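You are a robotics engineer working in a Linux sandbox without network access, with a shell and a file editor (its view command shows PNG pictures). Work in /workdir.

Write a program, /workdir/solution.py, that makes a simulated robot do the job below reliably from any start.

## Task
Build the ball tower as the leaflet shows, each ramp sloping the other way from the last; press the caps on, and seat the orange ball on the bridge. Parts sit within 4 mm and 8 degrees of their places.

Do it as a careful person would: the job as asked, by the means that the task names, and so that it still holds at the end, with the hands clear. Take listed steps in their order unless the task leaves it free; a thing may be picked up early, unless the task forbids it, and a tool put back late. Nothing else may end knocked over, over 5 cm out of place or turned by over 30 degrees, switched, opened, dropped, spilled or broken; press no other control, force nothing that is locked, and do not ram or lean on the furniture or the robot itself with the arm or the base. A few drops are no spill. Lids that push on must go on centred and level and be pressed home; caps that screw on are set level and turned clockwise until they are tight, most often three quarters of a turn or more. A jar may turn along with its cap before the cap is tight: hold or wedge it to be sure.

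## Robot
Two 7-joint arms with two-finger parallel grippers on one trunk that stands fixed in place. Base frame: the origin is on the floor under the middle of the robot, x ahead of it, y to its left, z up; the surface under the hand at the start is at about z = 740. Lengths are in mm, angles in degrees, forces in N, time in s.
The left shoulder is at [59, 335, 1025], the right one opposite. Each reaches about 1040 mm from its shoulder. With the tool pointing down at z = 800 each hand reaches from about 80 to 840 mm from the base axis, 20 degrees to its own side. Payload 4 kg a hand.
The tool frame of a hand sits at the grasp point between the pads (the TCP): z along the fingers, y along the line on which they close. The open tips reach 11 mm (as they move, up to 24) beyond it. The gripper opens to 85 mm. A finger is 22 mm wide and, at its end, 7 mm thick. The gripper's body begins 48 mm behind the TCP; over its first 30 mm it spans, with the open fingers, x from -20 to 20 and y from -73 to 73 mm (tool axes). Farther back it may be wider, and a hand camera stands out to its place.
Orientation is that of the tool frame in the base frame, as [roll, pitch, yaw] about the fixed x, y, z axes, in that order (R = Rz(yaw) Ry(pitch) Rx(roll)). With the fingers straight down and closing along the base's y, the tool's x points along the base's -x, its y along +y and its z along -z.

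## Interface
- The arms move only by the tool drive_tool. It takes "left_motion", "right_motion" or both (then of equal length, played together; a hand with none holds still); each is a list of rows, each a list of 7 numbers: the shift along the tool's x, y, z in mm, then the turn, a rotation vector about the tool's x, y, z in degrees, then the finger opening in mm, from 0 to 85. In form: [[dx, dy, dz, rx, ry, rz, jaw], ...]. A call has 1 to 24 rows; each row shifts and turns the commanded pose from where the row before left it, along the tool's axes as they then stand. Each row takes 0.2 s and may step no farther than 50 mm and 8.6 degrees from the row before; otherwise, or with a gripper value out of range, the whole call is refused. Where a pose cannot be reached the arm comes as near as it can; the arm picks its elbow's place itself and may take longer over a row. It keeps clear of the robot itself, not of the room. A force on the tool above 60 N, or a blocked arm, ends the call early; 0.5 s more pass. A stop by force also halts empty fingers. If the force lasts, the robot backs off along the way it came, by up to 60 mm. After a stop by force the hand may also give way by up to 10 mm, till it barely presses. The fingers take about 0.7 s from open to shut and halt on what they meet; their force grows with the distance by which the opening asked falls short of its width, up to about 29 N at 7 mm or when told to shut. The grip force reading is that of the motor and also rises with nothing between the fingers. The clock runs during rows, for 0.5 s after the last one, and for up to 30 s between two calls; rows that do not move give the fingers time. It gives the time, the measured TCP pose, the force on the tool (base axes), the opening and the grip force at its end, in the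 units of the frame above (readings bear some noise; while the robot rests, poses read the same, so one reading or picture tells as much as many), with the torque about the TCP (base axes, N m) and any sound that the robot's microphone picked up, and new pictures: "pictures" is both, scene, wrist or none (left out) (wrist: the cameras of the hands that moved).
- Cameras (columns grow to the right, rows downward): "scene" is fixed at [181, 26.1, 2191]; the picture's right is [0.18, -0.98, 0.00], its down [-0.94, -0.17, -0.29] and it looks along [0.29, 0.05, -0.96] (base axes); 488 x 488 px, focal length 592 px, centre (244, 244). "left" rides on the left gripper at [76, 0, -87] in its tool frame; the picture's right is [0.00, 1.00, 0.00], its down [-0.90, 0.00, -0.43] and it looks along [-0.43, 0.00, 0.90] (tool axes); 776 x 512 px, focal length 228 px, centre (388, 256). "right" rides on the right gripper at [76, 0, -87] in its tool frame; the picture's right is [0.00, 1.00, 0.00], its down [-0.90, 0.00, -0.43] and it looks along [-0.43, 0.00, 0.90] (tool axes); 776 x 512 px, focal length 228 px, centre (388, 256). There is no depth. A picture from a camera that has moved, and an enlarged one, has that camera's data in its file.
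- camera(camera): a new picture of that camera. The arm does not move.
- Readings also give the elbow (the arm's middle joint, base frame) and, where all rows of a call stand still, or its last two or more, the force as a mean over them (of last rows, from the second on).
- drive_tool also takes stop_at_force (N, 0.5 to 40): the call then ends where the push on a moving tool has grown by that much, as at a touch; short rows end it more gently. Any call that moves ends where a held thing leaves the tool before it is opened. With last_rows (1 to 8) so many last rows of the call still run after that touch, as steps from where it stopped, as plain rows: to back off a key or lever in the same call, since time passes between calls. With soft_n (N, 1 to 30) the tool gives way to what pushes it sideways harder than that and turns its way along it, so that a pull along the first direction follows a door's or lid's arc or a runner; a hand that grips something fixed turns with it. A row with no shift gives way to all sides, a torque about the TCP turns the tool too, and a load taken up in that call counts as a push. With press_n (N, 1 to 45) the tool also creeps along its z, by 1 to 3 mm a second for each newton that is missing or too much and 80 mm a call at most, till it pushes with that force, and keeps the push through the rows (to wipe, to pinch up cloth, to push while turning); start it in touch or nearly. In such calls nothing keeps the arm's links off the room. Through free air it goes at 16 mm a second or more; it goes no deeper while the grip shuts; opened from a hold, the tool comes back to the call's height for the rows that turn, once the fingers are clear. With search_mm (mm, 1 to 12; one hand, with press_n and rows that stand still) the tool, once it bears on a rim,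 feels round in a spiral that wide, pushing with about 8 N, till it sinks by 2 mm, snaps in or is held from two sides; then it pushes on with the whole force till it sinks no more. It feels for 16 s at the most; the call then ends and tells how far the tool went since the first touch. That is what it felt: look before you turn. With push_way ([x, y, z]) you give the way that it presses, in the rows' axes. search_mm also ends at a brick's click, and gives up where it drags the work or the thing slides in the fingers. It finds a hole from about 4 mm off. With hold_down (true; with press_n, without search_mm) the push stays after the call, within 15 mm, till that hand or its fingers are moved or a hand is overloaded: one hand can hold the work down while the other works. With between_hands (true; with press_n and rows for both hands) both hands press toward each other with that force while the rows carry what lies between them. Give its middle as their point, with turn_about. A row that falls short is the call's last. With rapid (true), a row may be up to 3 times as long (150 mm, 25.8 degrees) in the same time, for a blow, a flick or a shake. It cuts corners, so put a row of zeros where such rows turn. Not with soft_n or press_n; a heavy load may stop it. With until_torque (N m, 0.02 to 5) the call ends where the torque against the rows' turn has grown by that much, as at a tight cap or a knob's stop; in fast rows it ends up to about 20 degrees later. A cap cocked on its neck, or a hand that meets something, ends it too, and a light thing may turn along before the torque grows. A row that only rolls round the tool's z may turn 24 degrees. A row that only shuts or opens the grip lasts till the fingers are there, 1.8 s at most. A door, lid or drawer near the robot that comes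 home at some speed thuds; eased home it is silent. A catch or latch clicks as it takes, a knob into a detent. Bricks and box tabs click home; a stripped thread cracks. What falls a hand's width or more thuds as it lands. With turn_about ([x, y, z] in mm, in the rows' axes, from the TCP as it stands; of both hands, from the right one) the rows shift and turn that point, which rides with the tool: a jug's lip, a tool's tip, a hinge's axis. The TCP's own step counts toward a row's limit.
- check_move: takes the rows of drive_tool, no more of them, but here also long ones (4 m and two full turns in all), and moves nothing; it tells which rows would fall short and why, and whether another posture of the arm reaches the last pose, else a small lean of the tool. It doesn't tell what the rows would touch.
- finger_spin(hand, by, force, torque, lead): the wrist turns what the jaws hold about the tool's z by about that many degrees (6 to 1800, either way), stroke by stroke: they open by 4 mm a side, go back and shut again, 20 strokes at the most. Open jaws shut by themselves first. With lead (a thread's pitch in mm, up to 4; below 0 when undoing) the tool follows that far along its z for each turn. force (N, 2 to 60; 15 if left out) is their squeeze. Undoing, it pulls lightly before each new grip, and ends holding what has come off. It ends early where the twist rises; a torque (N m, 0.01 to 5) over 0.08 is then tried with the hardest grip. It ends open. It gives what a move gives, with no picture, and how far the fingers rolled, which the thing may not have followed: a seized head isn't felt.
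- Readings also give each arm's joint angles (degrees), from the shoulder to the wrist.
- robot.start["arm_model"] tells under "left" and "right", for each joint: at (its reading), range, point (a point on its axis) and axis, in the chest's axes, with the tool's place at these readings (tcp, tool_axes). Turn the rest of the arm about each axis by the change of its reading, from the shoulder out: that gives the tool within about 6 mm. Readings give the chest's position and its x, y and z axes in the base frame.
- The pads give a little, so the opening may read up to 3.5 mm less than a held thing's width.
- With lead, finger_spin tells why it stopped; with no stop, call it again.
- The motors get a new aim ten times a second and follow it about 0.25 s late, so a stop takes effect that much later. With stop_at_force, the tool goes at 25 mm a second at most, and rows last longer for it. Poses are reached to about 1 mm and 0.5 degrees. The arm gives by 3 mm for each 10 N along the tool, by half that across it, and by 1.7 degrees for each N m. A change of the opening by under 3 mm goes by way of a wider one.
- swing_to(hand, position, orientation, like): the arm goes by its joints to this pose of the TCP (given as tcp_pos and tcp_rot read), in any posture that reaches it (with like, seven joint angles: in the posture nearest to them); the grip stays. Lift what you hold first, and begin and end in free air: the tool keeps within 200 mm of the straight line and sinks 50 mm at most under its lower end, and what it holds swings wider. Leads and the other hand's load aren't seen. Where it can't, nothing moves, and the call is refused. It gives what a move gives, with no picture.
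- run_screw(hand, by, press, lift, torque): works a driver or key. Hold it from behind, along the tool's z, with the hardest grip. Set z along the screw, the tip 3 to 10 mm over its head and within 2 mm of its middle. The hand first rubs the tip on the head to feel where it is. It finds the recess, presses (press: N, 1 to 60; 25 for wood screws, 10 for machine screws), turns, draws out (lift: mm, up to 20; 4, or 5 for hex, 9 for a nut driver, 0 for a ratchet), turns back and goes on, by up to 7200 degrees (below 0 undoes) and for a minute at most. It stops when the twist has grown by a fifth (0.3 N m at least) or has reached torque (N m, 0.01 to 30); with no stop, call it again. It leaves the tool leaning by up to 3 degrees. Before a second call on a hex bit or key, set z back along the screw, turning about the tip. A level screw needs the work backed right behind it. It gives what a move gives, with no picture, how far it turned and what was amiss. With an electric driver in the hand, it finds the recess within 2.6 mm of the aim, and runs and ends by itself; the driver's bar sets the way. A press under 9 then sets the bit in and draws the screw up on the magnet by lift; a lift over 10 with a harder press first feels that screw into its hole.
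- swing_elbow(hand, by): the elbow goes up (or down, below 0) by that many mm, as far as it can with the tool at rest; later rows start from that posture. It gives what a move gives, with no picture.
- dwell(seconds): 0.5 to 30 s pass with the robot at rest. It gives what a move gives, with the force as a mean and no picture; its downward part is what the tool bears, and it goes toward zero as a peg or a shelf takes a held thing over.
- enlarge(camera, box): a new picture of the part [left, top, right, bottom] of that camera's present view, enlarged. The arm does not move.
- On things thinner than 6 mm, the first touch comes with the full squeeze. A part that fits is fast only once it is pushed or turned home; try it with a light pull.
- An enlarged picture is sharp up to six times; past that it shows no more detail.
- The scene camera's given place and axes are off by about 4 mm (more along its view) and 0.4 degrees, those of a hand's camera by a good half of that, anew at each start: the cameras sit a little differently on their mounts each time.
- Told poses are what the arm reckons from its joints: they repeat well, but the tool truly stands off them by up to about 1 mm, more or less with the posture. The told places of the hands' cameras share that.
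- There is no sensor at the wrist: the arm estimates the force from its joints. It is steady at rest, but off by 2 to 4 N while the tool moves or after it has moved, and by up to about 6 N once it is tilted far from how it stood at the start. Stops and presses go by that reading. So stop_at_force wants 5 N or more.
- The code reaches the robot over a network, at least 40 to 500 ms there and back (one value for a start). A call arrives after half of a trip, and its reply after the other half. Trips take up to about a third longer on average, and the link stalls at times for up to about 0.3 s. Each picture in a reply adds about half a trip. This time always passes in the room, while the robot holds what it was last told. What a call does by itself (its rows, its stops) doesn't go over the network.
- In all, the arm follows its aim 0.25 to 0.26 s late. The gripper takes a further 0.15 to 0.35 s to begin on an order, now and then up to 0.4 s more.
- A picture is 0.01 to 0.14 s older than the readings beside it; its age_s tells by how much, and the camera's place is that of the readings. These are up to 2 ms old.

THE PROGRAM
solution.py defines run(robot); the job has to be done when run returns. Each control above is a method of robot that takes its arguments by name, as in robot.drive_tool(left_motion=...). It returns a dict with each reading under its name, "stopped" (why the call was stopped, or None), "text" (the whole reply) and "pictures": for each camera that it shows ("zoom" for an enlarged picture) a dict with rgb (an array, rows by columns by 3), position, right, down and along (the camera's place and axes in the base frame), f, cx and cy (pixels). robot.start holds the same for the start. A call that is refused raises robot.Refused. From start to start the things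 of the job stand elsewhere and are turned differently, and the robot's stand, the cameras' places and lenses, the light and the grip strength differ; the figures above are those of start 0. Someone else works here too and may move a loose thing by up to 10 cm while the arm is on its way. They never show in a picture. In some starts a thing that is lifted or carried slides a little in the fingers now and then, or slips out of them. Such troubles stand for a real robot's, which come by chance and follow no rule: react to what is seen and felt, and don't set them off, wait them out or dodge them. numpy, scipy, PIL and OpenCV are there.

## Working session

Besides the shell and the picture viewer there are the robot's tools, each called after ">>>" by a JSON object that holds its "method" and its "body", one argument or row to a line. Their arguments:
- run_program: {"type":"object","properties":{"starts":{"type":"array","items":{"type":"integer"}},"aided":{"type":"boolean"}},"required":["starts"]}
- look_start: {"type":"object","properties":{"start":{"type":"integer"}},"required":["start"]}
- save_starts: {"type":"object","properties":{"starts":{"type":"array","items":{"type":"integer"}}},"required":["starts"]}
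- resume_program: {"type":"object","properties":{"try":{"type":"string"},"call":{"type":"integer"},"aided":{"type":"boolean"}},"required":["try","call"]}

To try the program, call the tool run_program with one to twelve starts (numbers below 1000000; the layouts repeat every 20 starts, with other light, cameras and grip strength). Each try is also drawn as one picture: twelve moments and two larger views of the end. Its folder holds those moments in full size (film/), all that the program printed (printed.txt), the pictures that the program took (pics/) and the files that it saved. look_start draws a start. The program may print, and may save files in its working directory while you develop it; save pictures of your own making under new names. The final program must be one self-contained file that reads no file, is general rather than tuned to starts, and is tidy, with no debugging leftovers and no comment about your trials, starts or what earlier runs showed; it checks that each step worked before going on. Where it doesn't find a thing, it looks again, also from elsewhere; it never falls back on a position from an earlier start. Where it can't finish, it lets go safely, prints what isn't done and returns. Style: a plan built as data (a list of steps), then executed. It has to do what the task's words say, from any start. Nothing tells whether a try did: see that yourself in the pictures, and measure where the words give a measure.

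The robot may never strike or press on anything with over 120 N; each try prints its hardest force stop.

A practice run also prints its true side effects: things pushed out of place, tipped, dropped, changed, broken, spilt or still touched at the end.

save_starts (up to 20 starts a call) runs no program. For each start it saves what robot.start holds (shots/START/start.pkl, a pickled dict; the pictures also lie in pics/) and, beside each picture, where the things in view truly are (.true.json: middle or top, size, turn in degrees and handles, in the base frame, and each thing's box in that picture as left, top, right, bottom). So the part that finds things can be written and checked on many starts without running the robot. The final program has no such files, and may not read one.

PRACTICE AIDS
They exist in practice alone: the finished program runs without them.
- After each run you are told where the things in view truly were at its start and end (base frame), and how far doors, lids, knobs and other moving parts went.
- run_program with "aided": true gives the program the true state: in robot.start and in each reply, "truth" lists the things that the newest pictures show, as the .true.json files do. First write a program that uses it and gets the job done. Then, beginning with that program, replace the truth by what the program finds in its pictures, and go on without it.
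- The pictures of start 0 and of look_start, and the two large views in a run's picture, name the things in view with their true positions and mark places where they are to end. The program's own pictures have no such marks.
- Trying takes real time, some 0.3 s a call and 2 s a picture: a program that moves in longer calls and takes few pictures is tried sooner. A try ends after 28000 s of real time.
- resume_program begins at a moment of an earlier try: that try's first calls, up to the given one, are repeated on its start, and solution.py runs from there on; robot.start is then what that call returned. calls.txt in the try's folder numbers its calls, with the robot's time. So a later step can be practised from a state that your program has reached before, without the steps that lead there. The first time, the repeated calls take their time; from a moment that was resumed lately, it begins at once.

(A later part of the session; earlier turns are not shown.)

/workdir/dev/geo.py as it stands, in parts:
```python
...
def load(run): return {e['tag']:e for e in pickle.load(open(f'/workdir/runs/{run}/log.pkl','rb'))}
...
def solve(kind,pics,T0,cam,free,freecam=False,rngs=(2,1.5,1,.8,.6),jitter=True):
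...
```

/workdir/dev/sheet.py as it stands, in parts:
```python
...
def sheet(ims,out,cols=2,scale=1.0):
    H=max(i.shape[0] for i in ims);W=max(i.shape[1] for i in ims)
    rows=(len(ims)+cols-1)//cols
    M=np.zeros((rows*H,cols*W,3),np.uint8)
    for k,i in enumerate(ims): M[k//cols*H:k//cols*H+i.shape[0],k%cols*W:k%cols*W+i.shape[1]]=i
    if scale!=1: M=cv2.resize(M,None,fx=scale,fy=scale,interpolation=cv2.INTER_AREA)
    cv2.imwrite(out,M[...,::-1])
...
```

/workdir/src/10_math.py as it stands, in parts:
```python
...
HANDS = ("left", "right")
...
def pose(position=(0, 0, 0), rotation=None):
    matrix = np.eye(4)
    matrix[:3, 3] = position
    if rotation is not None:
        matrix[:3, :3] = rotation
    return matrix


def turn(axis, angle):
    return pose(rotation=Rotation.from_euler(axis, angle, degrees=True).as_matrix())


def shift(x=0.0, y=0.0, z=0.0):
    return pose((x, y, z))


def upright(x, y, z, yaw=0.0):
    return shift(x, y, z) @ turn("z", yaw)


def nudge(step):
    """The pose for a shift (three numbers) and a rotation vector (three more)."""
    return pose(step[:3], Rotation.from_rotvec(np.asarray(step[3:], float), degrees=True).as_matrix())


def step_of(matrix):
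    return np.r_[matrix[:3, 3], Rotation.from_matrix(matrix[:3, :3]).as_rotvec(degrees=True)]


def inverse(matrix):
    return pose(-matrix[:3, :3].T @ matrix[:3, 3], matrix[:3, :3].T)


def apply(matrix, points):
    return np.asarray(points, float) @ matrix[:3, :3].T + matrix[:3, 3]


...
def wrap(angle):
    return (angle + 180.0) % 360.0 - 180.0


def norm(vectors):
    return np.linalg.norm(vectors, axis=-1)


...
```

```bash
cd /workdir; cat dev/geo.py; cat dev/sheet.py dev/zs.py
```

```text
import sys,pickle
exec(open('/workdir/src/10_math.py').read()); exec(open('/workdir/src/20_shape.py').read())
np.set_printoptions(precision=2,suppress=True,linewidth=200)
def peg(s,g,c,z):
    s.lathe([(g['pr'],z),(g['pr'],z+g['ph']),(g['pt'],z+10)],c,rings=(0,2))
def arrow(s,x0,x1,zf,hl,hw):
    p=lambda x,y:(x,y,zf(x)+0.15)
    for o in (-.5,.5):
        s.line(p(x0,o),p(x1+2,o))
        for k in (-1,1): s.line(p(x1+o*1.4,0),p(x1+hl+o*1.4,k*hw))
def base(g):
    s=Shape(5.0); r=g['cr']; L,W=g['L'],g['W']
    out=[(sx*(L-r+r*np.cos(a)),sy*(W-r+r*np.sin(a))) for sx,sy,o in((1,1,1),(-1,1,-1),(-1,-1,1),(1,-1,-1)) for a in np.radians(np.linspace(0,90,5))[::o]]
    s.solid([(x,y,z) for x,y in out for z in (0,20)],False)
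    for z in (0,20): s.line(*[(x,y,z) for x,y in out+out[:1]])
    for k in(-1,1): peg(s,g,(k*g['px']+g['p0'],g['py']),20)
    F=upright(g['ox'],g['oy'],20,g['oa'])
    def ridge(x,y,a,l):
        pts=[(u,v,z) for u in(-l,l) for v,z in((-g['gw'],0),(g['gw'],0),(-g['gw'],g['gs']),(g['gw'],g['gs']),(0,g['gh']))]
        s.solid(apply(F@upright(x,y,0,a),pts))
    for k in(-1,1):
        ridge(g['r1'],k*g['rw'],0,g['l1']);ridge(g['r2'],k*g['rw'],0,g['l1']);ridge(g['c1'],k*g['cw'],0,g['l2'])
    ridge(g['e0'],0,90,g['l3']);ridge(g['e1'],0,90,g['l2'])
    return s
def ramp(g):
    s=Shape(4.0)
    s.box((-g['L'],-g['b']),(-g['wi'],g['wi']),(0,g['h0']));s.box((g['b'],g['L']),(-g['wi'],g['wi']),(0,g['h1']))
    peg(s,g,(-g['px'],0),g['h0']);peg(s,g,(g['px'],0),g['h1'])
    for k in(-1,1):
        ys=(k*g['wi'],k*g['wo'])
        xs=[-g['e'],g['k0'],g['k1'],g['e']];zs=[g['t0'],g['t0'],g['t1'],g['t1']]
        for i in range(3): s.plate([(xs[i],zs[i]),(xs[i+1],zs[i+1]),(xs[i+1],zs[i+1]-g['wh']),(xs[i],zs[i]-g['wh'])],ys,False)
        for y in ys: s.line(*[(x,y,z) for x,z in zip(xs,zs)])
        s.line(*[(x,ys[1],z-g['wh']) for x,z in zip(xs,zs)])
        for i in(0,3): s.line((xs[i],ys[0],zs[i]),(xs[i],ys[1],zs[i]),(xs[i],ys[1],zs[i]-g['wh']))
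    s.plate([(g['f0'],g['fz0']),(g['b'],g['fz1']),(g['b'],g['fz1']-3),(g['f0'],g['fz0']-3)],(-g['wi'],g['wi']))
    zf=lambda x:g['fz0']+(g['fz1']-g['fz0'])*(x-g['f0'])/(g['b']-g['f0'])
    arrow(s,g['a0'],g['a1'],zf,g['hl'],g['hw']);arrow(s,g['a2'],g['a3'],zf,g['hl'],g['hw'])
    return s
def bridge(g):
    s=Shape(4.0);h=g['h0']
    s.box((-g['L'],-g['b']),(-g['wi'],g['wi']),(0,h));s.box((g['b'],g['L']),(-g['wi'],g['wi']),(0,h))
    peg(s,g,(-g['px'],0),h);peg(s,g,(g['px'],0),h)
    for k in(-1,1): s.box((-g['e'],g['e']),(k*g['wi'],k*g['wo']),(0,h))
    s.box((-66,g['b']),(-g['wi'],g['wi']),(h-3,h),False)
    c=(g['rx'],0); s.lathe([(g['ro'],h),(g['ro'],g['rz'])],c,(0,1)); s.ring(g['ri'],g['rz'],c)
    c=(g['fx'],0); top=circle(g['fo'],10,g['fz'],c); low=circle(g['fi'],10,g['fl'],c); rim=circle(g['fo']+g['ft'],10,g['fz']-g['fd'],c)
    for i in range(10): s.solid([top[i],top[i-1],rim[i],rim[i-1],low[i],low[i-1]],False)
    for o in (top,low,rim): s.line(*o,o[0])
    return s
def runout(g):
    s=Shape(3.0);L=g['L']
    zt=lambda x:g['t0']+(g['t1']-g['t0'])*(x+L)/(2*L)
    for k in(-1,1): s.plate([(-L,0),(-L,g['t0']),(L,g['t1']),(L,0)],(k*g['wi'],k*g['wo']))
    s.box((g['b'],L),(-g['wi'],g['wi']),(0,g['tb']))
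    s.plate([(-L,0),(-L,g['fz0']),(g['b'],g['fz1']),(g['b'],0)],(-g['wi'],g['wi']))
    zf=lambda x:g['fz0']+(g['fz1']-g['fz0'])*(x+L)/(g['b']+L)
    arrow(s,g['a0'],g['a1'],zf,g['hl'],g['hw']);arrow(s,g['a2'],g['a3'],zf,g['hl'],g['hw'])
    return s
def catch(g):
    s=Shape(3.0);L,I,h,o=g['L'],g['I'],g['h'],g['o']
    s.box((-L,L),(-L,L),(0,g['fz']),False)
    for xs,ys in (((I,L),(-L,L)),((-L,L),(I,L)),((-L,L),(-L,-I)),((-L,-I),(o,L)),((-L,-I),(-L,-o))): s.box(xs,ys,(0,h),False)
    out=[(-L,o),(-L,L),(L,L),(L,-L),(-L,-L),(-L,-o),(-I,-o),(-I,-I),(I,-I),(I,I),(-I,I),(-I,o)]
    s.line(*[(x,y,h) for x,y in out+out[:1]]); s.line(*[(x,y,0) for x,y in out[1:5]+out[1:2]])
    for x,y in out: s.line((x,y,g['fz']),(x,y,h))
    for r in (g['r0'],g['r1'],g['r2']): s.ring(r,g['fz']+.15)
    return s
def cap(g):
    s=Shape(1.5)
    s.lathe([(g['r'],0),(g['r'],g['h'])],rings=(0,1))
    s.lathe([(g['dr']*np.cos(a),g['dz']+g['dh']*np.sin(a)) for a in np.radians([0,20,35,50,65,80])])
    return s
def ball(g):
    s=Shape(1.5); s.ball(g['r'],(0,0,g['r'])); return s
def pillar(g):
    s=Shape(1.5); s.lathe([(g['r'],0),(g['r'],g['h']-g['c']),(g['r']-g['c'],g['h'])],rings=(0,1)); peg(s,g,(0,0),g['h']); return s
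PG=dict(pr=5.2,ph=6.5,pt=3.2)
G=dict(
 base=dict(PG,cr=12,L=145,W=77,px=115,p0=0,py=43.5,ox=-13,oy=2.5,oa=-32.3,gw=1.5,gs=2,gh=4,r1=-60,r2=0,rw=16.7,l1=10,c1=57.5,cw=30.2,l2=14,e0=-94.5,e1=87.5,l3=6),
 ramp=dict(PG,L=130,b=90,wi=11.5,wo=14.5,h0=14,h1=28,px=115,e=102,k0=-66,k1=90,t0=14,t1=28,wh=14,f0=-66,fz0=3,fz1=17,a0=52,a1=21,a2=0,a3=-30.5,hl=8,hw=6.5),
 bridge=dict(PG,L=130,b=90,wi=11.5,wo=14.5,h0=14,px=115,e=102,rx=46,ro=12.5,ri=6.5,rz=17,fx=-57,fo=33,fz=31,fi=11.5,fl=15,ft=1.3,fd=1.5),
 runout=dict(L=61,t0=16,t1=28,wi=11.5,wo=14.5,b=58,tb=28,fz0=4,fz1=16,a0=39,a1=7.5,a2=-14,a3=-45,hl=8,hw=6.5),
 catch=dict(L=28,I=25,h=18,o=11.5,fz=3,r0=3,r1=12.2,r2=13.4),
 cap=dict(r=11.5,h=15,dr=10.8,dz=15,dh=8),ball=dict(r=8.5),pillar=dict(PG,r=11.5,h=38,c=.5))
def campose(pic):
    return pose(pic['position'],Rotation.from_matrix(np.c_[pic['right'],pic['down'],pic['along']]).as_matrix())
def project(pic,C,P):
    q=apply(inverse(C),P); return np.c_[pic['cx']-.5+pic['f']*q[:,0]/q[:,2],pic['cy']-.5+pic['f']*q[:,1]/q[:,2]],q[:,2]
def measure(pic,C,T,s,rng):
    eye=apply(inverse(T),C[:3,3]); P,Tn=s.edges(eye); ok=~s.hides(P,eye)
    uv,z=project(pic,C,apply(T,P)); t=project(pic,C,apply(T,P+.1*Tn))[0]-uv; t/=norm(t)[:,None]; n=t[:,::-1]*[1,-1]
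    H,W=pic['rgb'].shape[:2]; ok&=(uv[:,0]>8)&(uv[:,0]<W-8)&(uv[:,1]>8)&(uv[:,1]<H-8)
    sc=np.median(pic['f']/z); r=max(int(rng*sc),3); off=np.arange(-r-8,r+9)
    im=pic['rgb'].astype(np.float32)
    prof=np.mean([cv2.remap(im,*np.float32(uv[:,None]+off[None,:,None]*n[:,None]+a*t[:,None]).transpose(2,0,1),cv2.INTER_LINEAR,borderMode=cv2.BORDER_REPLICATE) for a in np.linspace(-.7,.7,5)*sc],0)
    g=ndimage.gaussian_filter1d(prof,.8,axis=1,order=1)/(ndimage.gaussian_filter1d(prof,5,axis=1)+12)
    l=g.mean(2); resp=np.sqrt(l**2+4*((g-l[...,None])**2).sum(2))
    pk=(resp>=np.roll(resp,1,1))&(resp>np.roll(resp,-1,1))&(abs(off)<=r)
    i=(resp*pk*np.exp(-.5*(off/r*1.5)**2)).argmax(1).clip(1,len(off)-2); k=np.arange(len(i))
    a,b,c=resp[k,i-1],resp[k,i],resp[k,i+1]; d=off[i]+.5*(a-c)/np.minimum(a-2*b+c,-1e-9)
    ok&=(b>.025)&pk[k,i]
    return dict(ok=ok,n=n,q=uv+d[:,None]*n,sc=pic['f']/z,eye=eye,uv=uv,vis=~s.hides(P,eye))
def load(run): return {e['tag']:e for e in pickle.load(open(f'/workdir/runs/{run}/log.pkl','rb'))}
def draw(pic,m):
    im=pic['rgb'].copy()
    for p,v,o in zip(m['uv'],m['vis'],m['ok']):
        if v and abs(p).max()<3000: cv2.circle(im,tuple(int(round(x*16)) for x in p),16,(0,255,255) if o else (255,0,0),-1,cv2.LINE_AA,4)
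    return im
def solve(kind,pics,T0,cam,free,freecam=False,rngs=(2,1.5,1,.8,.6),jitter=True):
    g=dict(G[kind]); mk=globals()[kind]; T=T0.copy(); cam=np.array(cam,float); J=np.zeros((len(pics),3))
    for it,rng in enumerate(rngs):
        s=mk(g); Cs=[campose(p) for p in pics]
        ms=[measure(p,shift(*j)@C@nudge(cam),T,s,rng) for p,C,j in zip(pics,Cs,J)]
        fr=free if it>0 else []
        def res(x,cache={}):
            key=tuple(x[9+J.size:])
            if key not in cache:
                g2=dict(g); 
                for k,v in zip(fr,key): g2[k]+=v
                s2=mk(g2); cache[key]=[s2.edges(m['eye'])[0] for m in ms]
            T2=T@upright(x[0],x[1],0,x[2]); c2=cam+x[3:9]*freecam; J2=J+x[9:9+J.size].reshape(-1,3)*jitter; out=[]
            for p,C,m,P,j in zip(pics,Cs,ms,cache[key],J2):
                if len(P)!=len(m['ok']): P=s.edges(m['eye'])[0]
                uv,_=project(p,shift(*j)@C@nudge(c2),apply(T2,P[m['ok']]))
                out.append(((uv-m['q'][m['ok']])*m['n'][m['ok']]).sum(1)/m['sc'][m['ok']]/.15)
            return np.concatenate(out+[c2/np.array([1,1,1,.1,.1,.1]),J2.ravel()/.1,x*.3])
        x=np.zeros(9+J.size+len(fr)); 
        for _ in range(1):
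            r=res(x); Jm=np.array([(res(x+.003*e)-r)/.003 for e in np.eye(len(x))]).T; nr=len(r)-J.size-len(x)-6; dx=np.zeros(len(x))
            for k in range(8):
                w=1/np.sqrt(1+((r+Jm@dx)/(max(rng*2,1.2)))**2); w[nr:]=1
                dx=-np.linalg.lstsq(Jm*w[:,None],r*w,rcond=None)[0]
            x=x+dx
        T=T@upright(x[0],x[1],0,x[2]); cam=cam+x[3:9]*freecam; J=J+x[9:9+J.size].reshape(-1,3)*jitter
        for k,v in zip(fr,x[9+J.size:]): g[k]+=v
    print(kind,'pose',T[:3,3],round(yaw_of(T),2),'cam',cam,'mad',round(np.median(abs(r[:nr]))*.15,3),nr); print({k:round(float(g[k]),2) for k in free}); print('jitter',J.ravel())
    s=mk(g); return [draw(p,measure(p,shift(*j)@campose(p)@nudge(cam),T,s,.6)) for p,j in zip(pics,J)],cam
import sys,pickle,cv2,numpy as np
def sheet(ims,out,cols=2,scale=1.0):
    H=max(i.shape[0] for i in ims);W=max(i.shape[1] for i in ims)
    rows=(len(ims)+cols-1)//cols
    M=np.zeros((rows*H,cols*W,3),np.uint8)
    for k,i in enumerate(ims): M[k//cols*H:k//cols*H+i.shape[0],k%cols*W:k%cols*W+i.shape[1]]=i
    if scale!=1: M=cv2.resize(M,None,fx=scale,fy=scale,interpolation=cv2.INTER_AREA)
    cv2.imwrite(out,M[...,::-1])
if __name__=='__main__':
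    L=pickle.load(open(sys.argv[1]+'/log.pkl','rb'))
    ims=[]
    for t in sys.argv[2:]:
        e=[e for e in L if e['tag']==t][0]
        im=e['pic']['rgb'].copy(); cv2.putText(im,t,(5,20),0,0.6,(255,255,0),1); ims.append(im)
    sheet(ims,'/workdir/v/a.png')
import sys,glob,cv2
from sheet import sheet
fs=sorted(glob.glob(sys.argv[1]+'/pics/*.png'))
sel=sys.argv[2:]
ims=[]
for k in sel:
    f=[f for f in fs if f.split('/')[-1].startswith('%03d_'%int(k))][0] if k.isdigit() else fs[int(k)]
    im=cv2.imread(f)[...,::-1].copy(); cv2.putText(im,f.split('/')[-1],(5,20),0,0.6,(255,255,0),1); ims.append(im)
sheet(ims,'/workdir/v/a.png',cols=3,scale=.6)
```

```bash
cd /workdir; python3 - <<'E'
import pickle,json,numpy as np
s=pickle.load(open('shots/0/start.pkl','rb'))
print(s.keys()); print(json.dumps(s['arm_model']['left'])[:1800])
import glob
print(glob.glob('shots/0/pics/*'))
t=json.load(open(glob.glob('shots/0/pics/*scene.true.json')[0])); print(str(t)[:900])
for r in ('003','004','005','007'):
    print(r,[e['tag'] for e in pickle.load(open(f'runs/{r}_start0/log.pkl','rb'))])
E
python3 dev/sheet.py runs/007_start0 yelA_in ramp_in cap_in cap_after
```

```text
dict_keys(['stopped', 'text', 'time', 'left_tcp_pos', 'left_tcp_rot', 'left_contact_force', 'left_torque', 'left_grip_width', 'left_finger_force', 'left_joint angles', 'left_elbow', 'right_tcp_pos', 'right_tcp_rot', 'right_contact_force', 'right_torque', 'right_grip_width', 'right_finger_force', 'right_joint angles', 'right_elbow', 'chest position', 'chest axes', 'pictures', 'arm_model'])
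{"at": [-6.12, 24.18, -32.08, 81.5, 12.84, 77.94, 153.62], "range": [[-175.0, 175.0], [-126.0, 126.0], [-175.0, 175.0], [2.0, 145.0], [-175.0, 175.0], [-117.0, 117.0], [-175.0, 175.0]], "point": [[60.0, 330.0, -128.4], [59.4, 335.3, 0.0], [144.4, 350.9, 191.9], [227.6, 354.4, 385.2], [407.8, 258.2, 343.2], [500.5, 212.0, 321.1], [500.5, 211.8, 153.7]], "axis": [[0.0, 0.0, -1.0], [-0.1067, 0.9943, 0.0], [0.4072, 0.0437, 0.9123], [0.3913, 0.8942, -0.2175], [0.8764, -0.4342, -0.2083], [0.444, 0.8961, -0.0001], [0.0005, -0.0004, -1.0]], "slides": [false, false, false, false, false, false, false], "tcp": [500.6, 211.7, 11.6], "tool_axes": [[-1.0, -0.0004, -0.0005], [-0.0004, 1.0, -0.0004], [0.0005, -0.0004, -1.0]]}
['shots/0/pics/000_scene.png', 'shots/0/pics/000_left.json', 'shots/0/pics/000_left.png', 'shots/0/pics/000_scene.json', 'shots/0/pics/000_scene.true.json', 'shots/0/pics/000_right.true.json', 'shots/0/pics/000_right.png', 'shots/0/pics/000_left.true.json', 'shots/0/pics/000_right.json']
{'time_s': 0.0, 'things': [{'name': 'tower base', 'centre': [557.0, 115.0, 755.0], 'size': [290.0, 154.0, 30.0], 'yaw': -90.0, 'tilt': 0, 'foot_top_z': [740.0, 770.0], 'box': [176, 222, 300, 299]}, {'name': 'run-out', 'centre': [684.0, 91.0, 754.0], 'size': [122.0, 29.0, 28.0], 'yaw': -98.0, 'tilt': 0, 'foot_top_z': [740.0, 768.0], 'box': [232, 202, 281, 227]}, {'name': 'catch pad', 'centre': [418.0, 192.0, 749.0], 'size': [56.0, 56.0, 18.0], 'yaw': -82.0, 'tilt': 0, 'foot_top_z': [740.0, 758.0], 'box': [185, 295, 209, 320]}, {'name': 'yellow pillar', 'centre': [435.0, -31.0, 764.0], 'size': [23.0, 23.0, 48.0], 'yaw': -87.0, 'tilt': 0, 'foot_top_z': [740.0, 788.0], 'box': [283, 310, 294, 322]}, {'name': 'yellow pillar', 'centre': [730.0, -214.0, 764.0], 'size': [23.0, 23.0, 48.0],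 'yaw': 157.0, 'tilt': 0, 'foot_top_z': [740.0, 788.0], 'box': [371, 209, 384, 223]}, {'name': 'tower ramp', 
003 ['base_top', 'base_A', 'base_A_full', 'base_mid', 'catch_top', 'peg_obl', 'runout_top', 'runout_full', 'runout_obl', 'balls', 'balls_full', 'ramp_top', 'ramp_top_a', 'ramp_top_b', 'bridge_top', 'bridge_top_a', 'bridge_top_b', 'ramp_obl', 'ramp_obl_a', 'ramp_obl_b', 'bridge_obl']
004 ['f85', 'f60', 'f23', 'f0', 'yel_pre', 'yel_at', 'yel_held0', 'yel_held', 'yel_side', 'yel_below', 'ramp_pre', 'ramp_held0', 'ramp_held', 'ramp_held_z', 'ramp_side', 'ramp_side_a', 'ramp_side_b', 'ramp_below', 'ramp_below_a', 'ramp_below_b']
005 ['base180', 'guidesB180', 'guidesA180', 'base240', 'base300', 'guidesB300', 'guidesA300', 'base360', 'base60', 'guidesB60', 'guidesA60', 'base100', 'bridge60', 'bridge_f60', 'ramp60', 'bridge330', 'bridge_f330', 'ramp330', 'bridge240', 'bridge_f240', 'ramp240', 'catch240', 'catch330', 'catch60', 'runout60', 'runout300', 'runout200', 'cap1', 'ball1', 'cap2', 'ball2', 'Lw85', 'Lf85', 'Lw60', 'Lf60', 'Lw45', 'Lf45', 'Lw29', 'Lf29', 'Lw23', 'Lf23', 'Lw10', 'Lf10', 'Lw0', 'Lf0']
007 ['pre', 'yelA_in', 'yelA_after', 'pre', 'yelB_in', 'yelB_after', 'pre', 'ramp_in', 'ramp_after', 'pre', 'cap_in', 'cap_after', 'pull']
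```

View /workdir/v/a.png

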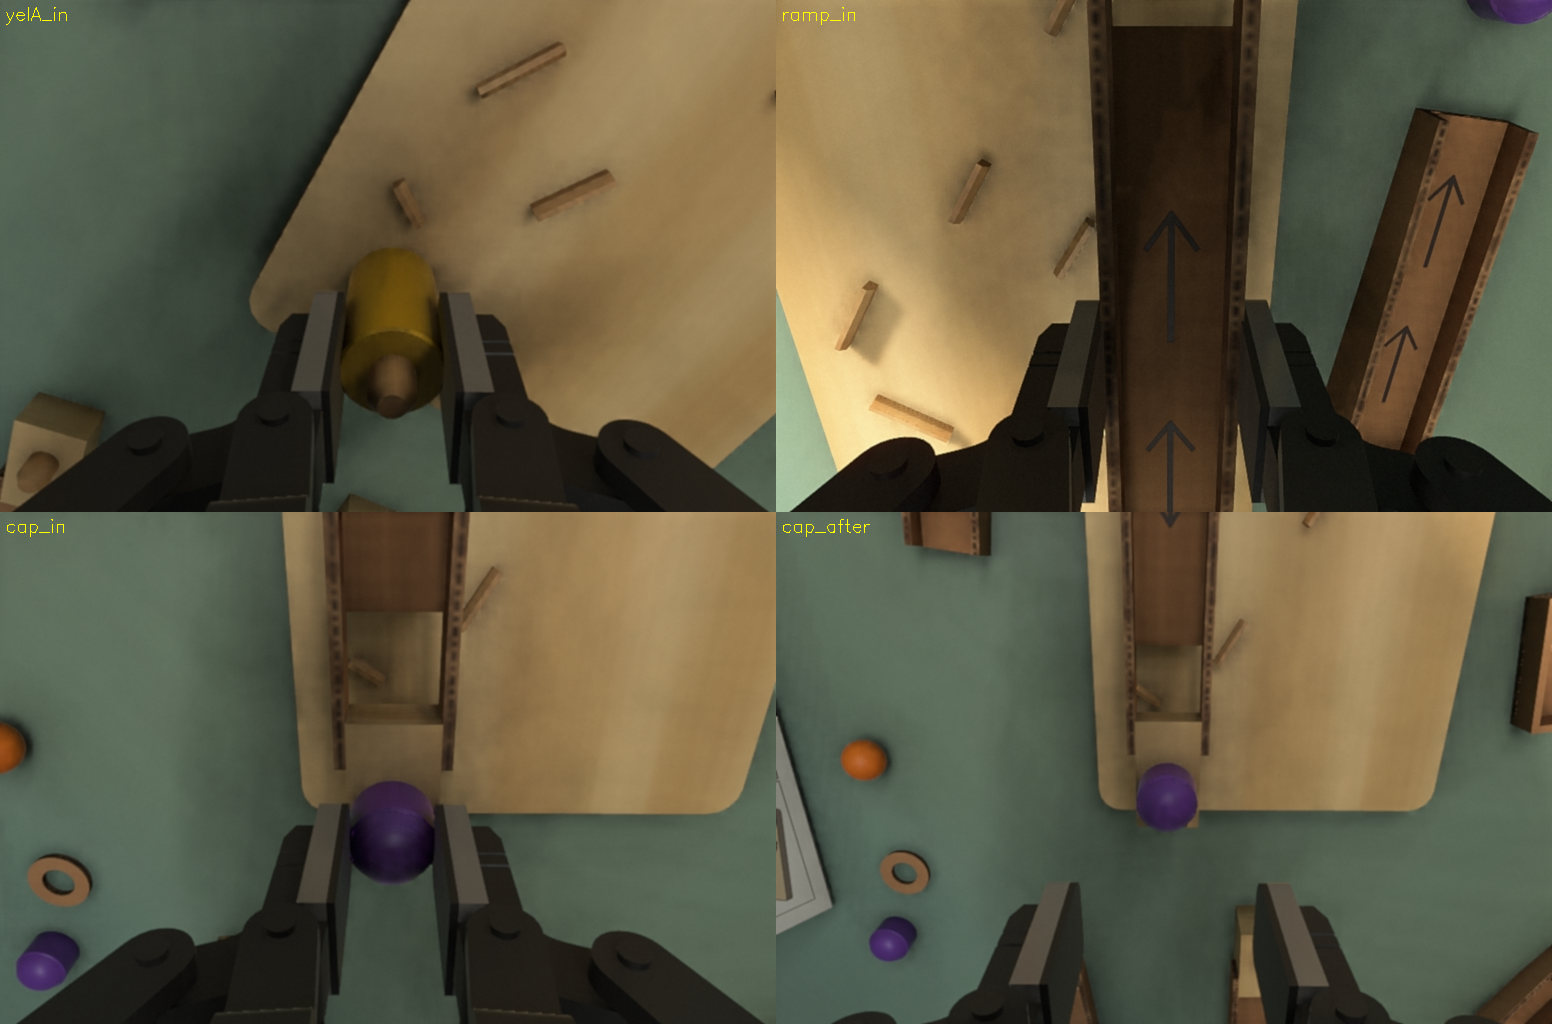

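```bash
cd /workdir; python3 - <<'E'
import cv2,sys,json,glob,pickle,numpy as np
sys.path.insert(0,'dev')
from sheet import sheet
ims=[cv2.imread(f'shots/{k}/pics/000_scene.png')[...,::-1] for k in (0,3,5,8,11,16)]
sheet(ims,'v/a.png',cols=3)
for k in range(20):
    s=pickle.load(open(f'shots/{k}/start.pkl','rb'))
    T={}
    for f in glob.glob(f'shots/{k}/pics/*.true.json'):
        for t in json.load(open(f))['things']: T[(t['name'],tuple(t['centre']))]=t
    b=[t for t in T.values() if t['name']=='tower base'][0]
    o=[(t['name'],t['centre'],t['size'],t['yaw'],t['tilt']) for t in T.values() if not any(x in t['name'] for x in('pillar','ramp','base','run-out','catch'))]
    print(k,b['centre'],b['yaw'],b['foot_top_z'],np.round(s['left_tcp_pos']),np.round(s['right_tcp_pos']),s['chest position'],o)
E
```

```text
0 [557.0, 115.0, 755.0] -90.0 [740.0, 770.0] [ 500.  212. 1036.] [ 425. -175. 1070.] [0.0, -0.1, 1024.9] []
1 [557.0, 115.0, 755.0] -90.0 [740.0, 770.0] [ 427.  170. 1086.] [ 546. -307.  987.] [0.2, -0.0, 1025.0] []
2 [449.0, 59.0, 755.0] -2.0 [740.0, 770.0] [ 516.  172. 1004.] [ 466. -280. 1082.] [-0.1, -0.0, 1024.7] []
3 [557.0, -85.0, 755.0] -90.0 [740.0, 770.0] [ 376.  -11. 1030.] [ 481. -579. 1012.] [-0.0, -0.0, 1024.6] []
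4 [557.0, 115.0, 755.0] -90.0 [740.0, 770.0] [ 519.  160. 1004.] [ 496. -220. 1003.] [0.2, -0.1, 1024.9] []
5 [557.0, 15.0, 755.0] -90.0 [740.0, 770.0] [ 373.   48. 1048.] [ 545. -311.  992.] [-0.1, -0.0, 1024.6] []
6 [567.0, 120.0, 755.0] -89.0 [740.0, 770.0] [506. 197. 999.] [ 479. -256. 1022.] [0.0, -0.1, 1025.0] []
7 [481.0, 10.0, 755.0] -43.0 [740.0, 770.0] [ 519.  159. 1001.] [ 445. -312. 1053.] [0.2, -0.2, 1024.9] []
8 [497.0, 48.0, 755.0] 179.0 [740.0, 770.0] [ 519.  162. 1008.] [ 502. -301.  999.] [-0.0, 0.1, 1024.7] []
9 [477.0, 16.0, 755.0] -6.0 [740.0, 770.0] [ 441.  129. 1039.] [ 484. -247. 1064.] [-0.2, -0.1, 1024.7] []
10 [545.0, -6.0, 755.0] -89.0 [740.0, 770.0] [ 375.   35. 1020.] [ 527. -340. 1007.] [-0.2, -0.2, 1024.7] []
11 [595.0, 187.0, 755.0] -91.0 [740.0, 770.0] [ 460.  290. 1054.] [ 511. -186. 1046.] [-0.2, 0.0, 1024.8] []
12 [449.0, 114.0, 755.0] 110.0 [740.0, 770.0] [ 500.  213. 1032.] [ 498. -218. 1041.] [0.1, -0.1, 1024.9] []
13 [386.0, -74.0, 755.0] -150.0 [740.0, 770.0] [459.  25. 984.] [ 473. -379. 1085.] [-0.1, 0.0, 1024.7] []
14 [490.0, -95.0, 755.0] -170.0 [740.0, 770.0] [ 374.  -36. 1040.] [ 486. -472. 1080.] [-0.0, -0.2, 1025.0] []
15 [524.0, 6.0, 755.0] -93.0 [740.0, 770.0] [457.  49. 994.] [ 530. -449. 1036.] [-0.0, -0.1, 1024.9] []
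16 [435.0, 68.0, 755.0] 162.0 [740.0, 770.0] [ 509.  188. 1027.] [ 488. -238. 1036.] [-0.0, 0.0, 1024.9] []
17 [464.0, 96.0, 755.0] -144.0 [740.0, 770.0] [ 418.  191. 1090.] [ 486. -246. 1012.] [0.2, 0.1, 1024.7] []
18 [566.0, 200.0, 755.0] -90.0 [740.0, 770.0] [ 489.  238. 1031.] [ 521. -154. 1023.] [0.1, -0.1, 1024.8] []
19 [396.0, 217.0, 755.0] -30.0 [740.0, 770.0] [ 424.  178. 1067.] [ 436. -143. 1088.] [-0.0, 0.0, 1024.9] []
```

View /workdir/v/a.png

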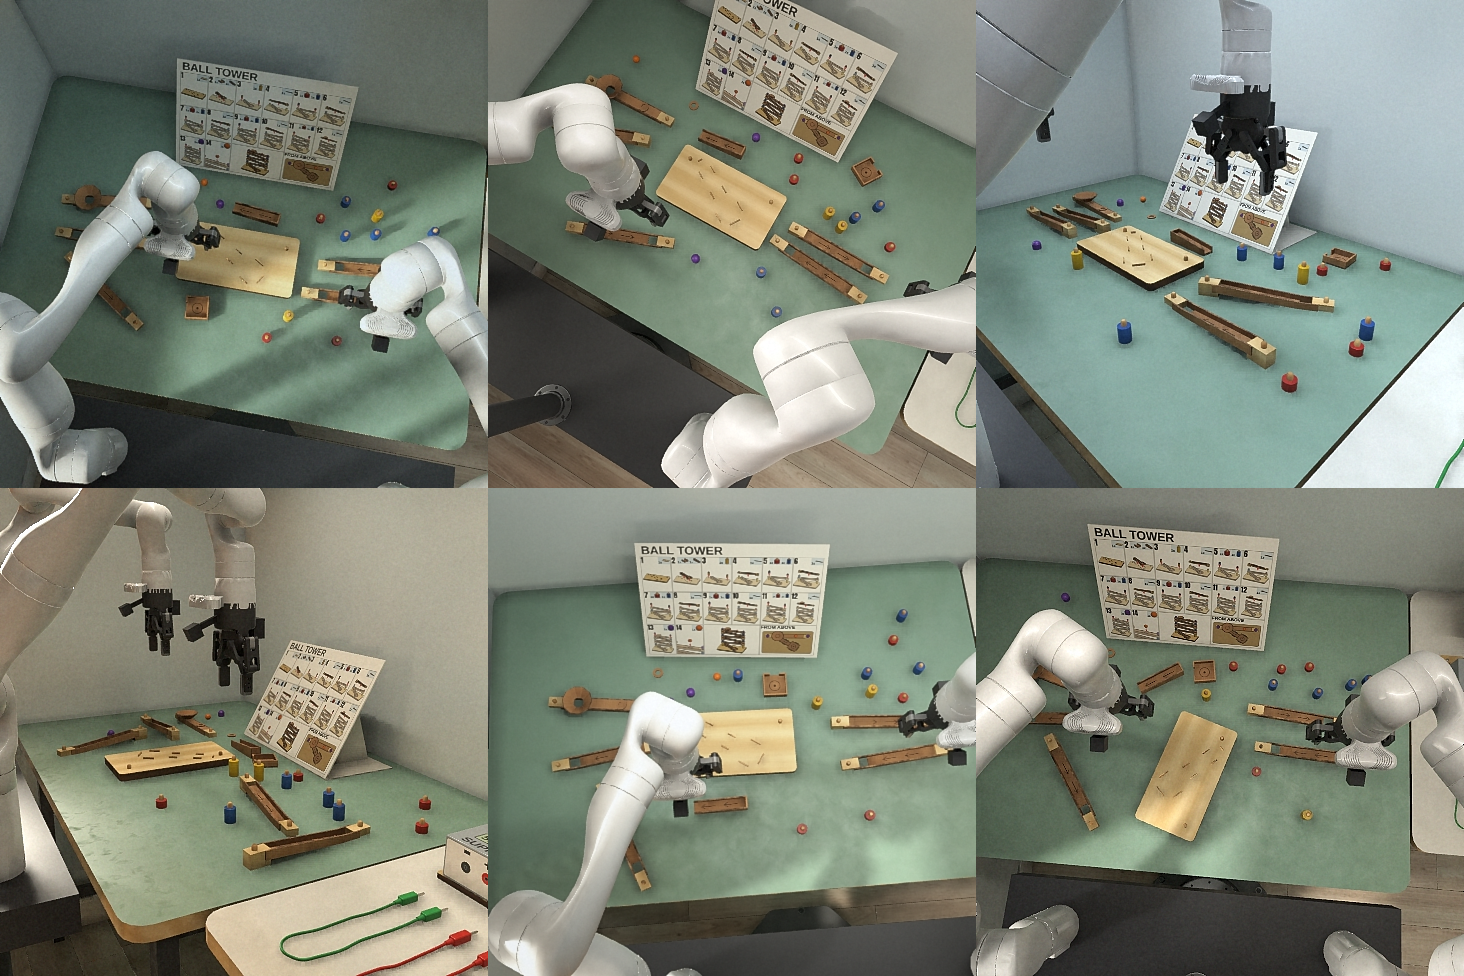

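```bash
cd /workdir; cat > src/60_arm.py <<'E'
# ---------------------------------------------------------------- arms

class Trouble(Exception):
    """Something went otherwise than planned; the step looks again and starts over."""


def aimed(position, yaw, tilt=0.0):
    """A tool pose with the fingers down, the camera toward yaw, and the tips swung that way by tilt."""
    return upright(*position, yaw) @ turn("x", 180) @ turn("y", tilt)


def bearing_of(tool):
    """The tool's yaw, pitch and roll, all zero with the fingers down and the camera ahead."""
    return Rotation.from_matrix(tool[:3, :3] * (1, -1, -1)).as_euler("ZYX", degrees=True)


def between(a, b, stride=45.0, long_way=False):
    """The poses that lead from a to b, one row apart; long_way turns the other way round."""
    first = bearing_of(a)
    change = wrap(bearing_of(b) - first)
    if long_way:
        change[0] -= np.copysign(360, change[0])
    way = b[:3, 3] - a[:3, 3]
    count = int(max(norm(way) / stride, np.abs(change).sum() / 8.0)) + 1
    shares = np.arange(1, count + 1)[:, None] / count
    rotations = Rotation.from_euler("ZYX", first + shares * change, degrees=True).as_matrix() * (1, -1, -1)
    return [pose(position, rotation) for position, rotation in zip(a[:3, 3] + shares * way, rotations)]


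class Arm:
    """One arm: its kinematics, its readings, and the pose that it was last told."""

    def __init__(self, robot, hand):
        self.robot, self.hand = robot, hand
        self.side = 1 if hand == "left" else -1
        model = robot.start["arm_model"][hand]
        chest = pose(robot.start["chest position"], np.transpose(robot.start["chest axes"]))
        self.rest = np.array(model["at"])
        self.limits = np.array(model["range"]) + np.outer(JOINT_MARGINS, (1, -1))
        self.pivots = apply(chest, model["point"])
        self.axes = np.array(model["axis"]) @ chest[:3, :3].T
        self.rest_tool = chest @ pose(model["tcp"], np.transpose(model["tool_axes"]))
        self.shoulder = self.pivots[1]
        self.read(robot.start)
        self.aim = self.tool.copy()
        self.jaw = 85.0
        self.mount = MOUNT.copy()

    def read(self, reply):
        def value(name):
            return np.array(reply[f"{self.hand}_{name}"], float)

        self.tool = pose(value("tcp_pos"), Rotation.from_euler("xyz", value("tcp_rot"), degrees=True).as_matrix())
        self.joints = value("joint angles")
        self.force = value("contact_force")
        self.width = float(value("grip_width"))

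    def chain(self, joints):
        """The tool's pose and the joints' pivots and axes at these joint angles."""
        turns = Rotation.from_rotvec(self.axes * (joints - self.rest)[:, None], degrees=True).as_matrix()
        rotation, offset = np.eye(3), np.zeros(3)
        pivots, axes = np.empty((7, 3)), np.empty((7, 3))
        for i in range(7):
            pivots[i] = rotation @ self.pivots[i] + offset
            axes[i] = rotation @ self.axes[i]
            rotation = rotation @ turns[i]
            offset = pivots[i] - rotation @ self.pivots[i]
        return pose(offset, rotation) @ self.rest_tool, pivots, axes

    def postures(self, joints, path):
        """The joint angles and pivots along a path, or None where the arm cannot follow it."""
        result = []
        tool, pivots, axes = self.chain(joints)
        for goal in path:
            for _ in range(5):
                error = np.r_[(goal[:3, 3] - tool[:3, 3]) / 300,
                              Rotation.from_matrix(goal[:3, :3] @ tool[:3, :3].T).as_rotvec()]
                if norm(error) < 0.006:
                    break
                jacobian = np.vstack([np.cross(axes, tool[:3, 3] - pivots).T / 300, axes.T])
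                joints = joints + np.degrees(
                    jacobian.T @ np.linalg.solve(jacobian @ jacobian.T + 1e-3 * np.eye(6), error))
                tool, pivots, axes = self.chain(joints)
            else:
                return None
            if np.any(joints < self.limits[:, 0]) or np.any(joints > self.limits[:, 1]):
                return None
            result.append((joints, pivots))
        return result

    def drive(self, path, **options):
        """Follows a path and tells why it stopped early, if it did."""
        for first in range(0, len(path), 24):
            poses = [self.aim] + path[first:first + 24]
            rows = [[*map(float, step_of(inverse(a) @ b)), self.jaw] for a, b in zip(poses, poses[1:])]
            reply = self.robot.drive_tool(**{f"{self.hand}_motion": rows}, **options)
            self.read(reply)
            if reply["stopped"] or "out of reach" in reply["text"]:
                fine = [p for a, b in zip(poses, poses[1:]) for p in between(a, b, 0.25)]
                self.aim = min(fine, key=lambda p: norm(step_of(inverse(p) @ self.tool)))
                if norm(step_of(inverse(self.aim) @ self.tool)) > 2.0:
                    self.aim = self.tool.copy()
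                return reply["stopped"] or "out of reach"
            self.aim = poses[-1]
        return None

    def move(self, path):
        """Follows a path through free air."""
        stopped = self.drive(path + path[-1:])
        if stopped:
            raise Trouble(f"the {self.hand} arm stopped: {stopped}")
        lag = step_of(inverse(self.aim) @ self.tool)
        self.aim = self.aim @ nudge(lag * (1.0 if norm(lag) > 2.5 else 0.1))

    def go(self, goal, stride=45.0):
        self.move(between(self.aim, goal, stride))

    def feel(self, goal, force, stride=5.0):
        """Goes slowly toward a pose and tells whether something stopped the hand."""
        return self.drive(between(self.aim, goal, stride), stop_at_force=force) is not None

    def grip(self, jaw):
        self.jaw = float(jaw)
        self.drive([self.aim])
        self.drive([self.aim] * 2)
E
cat > dev/collect.py <<'E'
import pickle
JOINT_MARGINS=(6,6,6,16,6,6,12)
MOUNT=pose((76,0,-87),np.c_[[0,1,0],[-.9025,0,-.4308],[-.4308,0,.9025]])
def run(robot):
    np.set_printoptions(precision=1,suppress=True,linewidth=200)
    A={h:Arm(robot,h) for h in HANDS}; log=[]; rng=np.random.default_rng(1)
    for a in A.values(): a.limits[6]=(-172,172); a.limits[3,1]=143
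    def go(a,goal):
        for lw in (False,True):
            path=between(a.aim,goal,long_way=lw); P=a.postures(a.joints,path)
            if P: break
        else:
            print('no path',a.hand,goal[:3,3],bearing_of(goal)); return False
        try: a.move(path)
        except Trouble as e: print(e)
        print(a.hand,goal[:3,3],bearing_of(goal),'q',a.joints,'dq',a.joints-P[-1][0],'err',step_of(inverse(goal)@a.tool))
        return True
    def snap(a,tag,box):
        r=robot.enlarge(camera=a.hand,box=box)
        log.append(dict(tag=tag,hand=a.hand,pic=r['pictures']['zoom'],truth=r.get('truth'),tool=a.tool.copy(),width=a.width))
        return r.get('truth')
    park={h:aimed((330,a.side*480,1100),-90*a.side) for h,a in A.items()}
    for h,a in A.items(): go(a,park[h])
    T={}
    for h,a in A.items():
        for y in ((130,350,570) if h=='left' else (10,-210,-430)):
            go(a,aimed((560,y+a.side*68,1100),-90*a.side,5))
            for t in snap(a,'survey',[172,10,604,295]): T[(t['name'],tuple(t['centre']))]=t
        go(a,park[h])
    b=[t for t in T.values() if t['name']=='tower base'][0]; c=np.r_[b['centre'][:2],760]
    for h,a in A.items():
        bear=np.degrees(np.arctan2(*(c-a.shoulder)[1::-1]))
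        for dy,tilt,back,side in ((-110,0,10,0),(-40,25,60,50),(40,25,20,-50),(110,0,-10,0))[::a.side]:
            R=aimed(c,bear+dy,tilt)
            goal=R@shift(-back-20,side,-110)
            if go(a,goal): snap(a,'calib',[172,10,604,295])
        go(a,shift(z=100)@aimed(a.aim[:3,3],bear)); go(a,park[h])
    pickle.dump(log,open('log.pkl','wb'))
E
cat src/10_math.py src/60_arm.py dev/collect.py > solution.py
```

```text
(no output)
```

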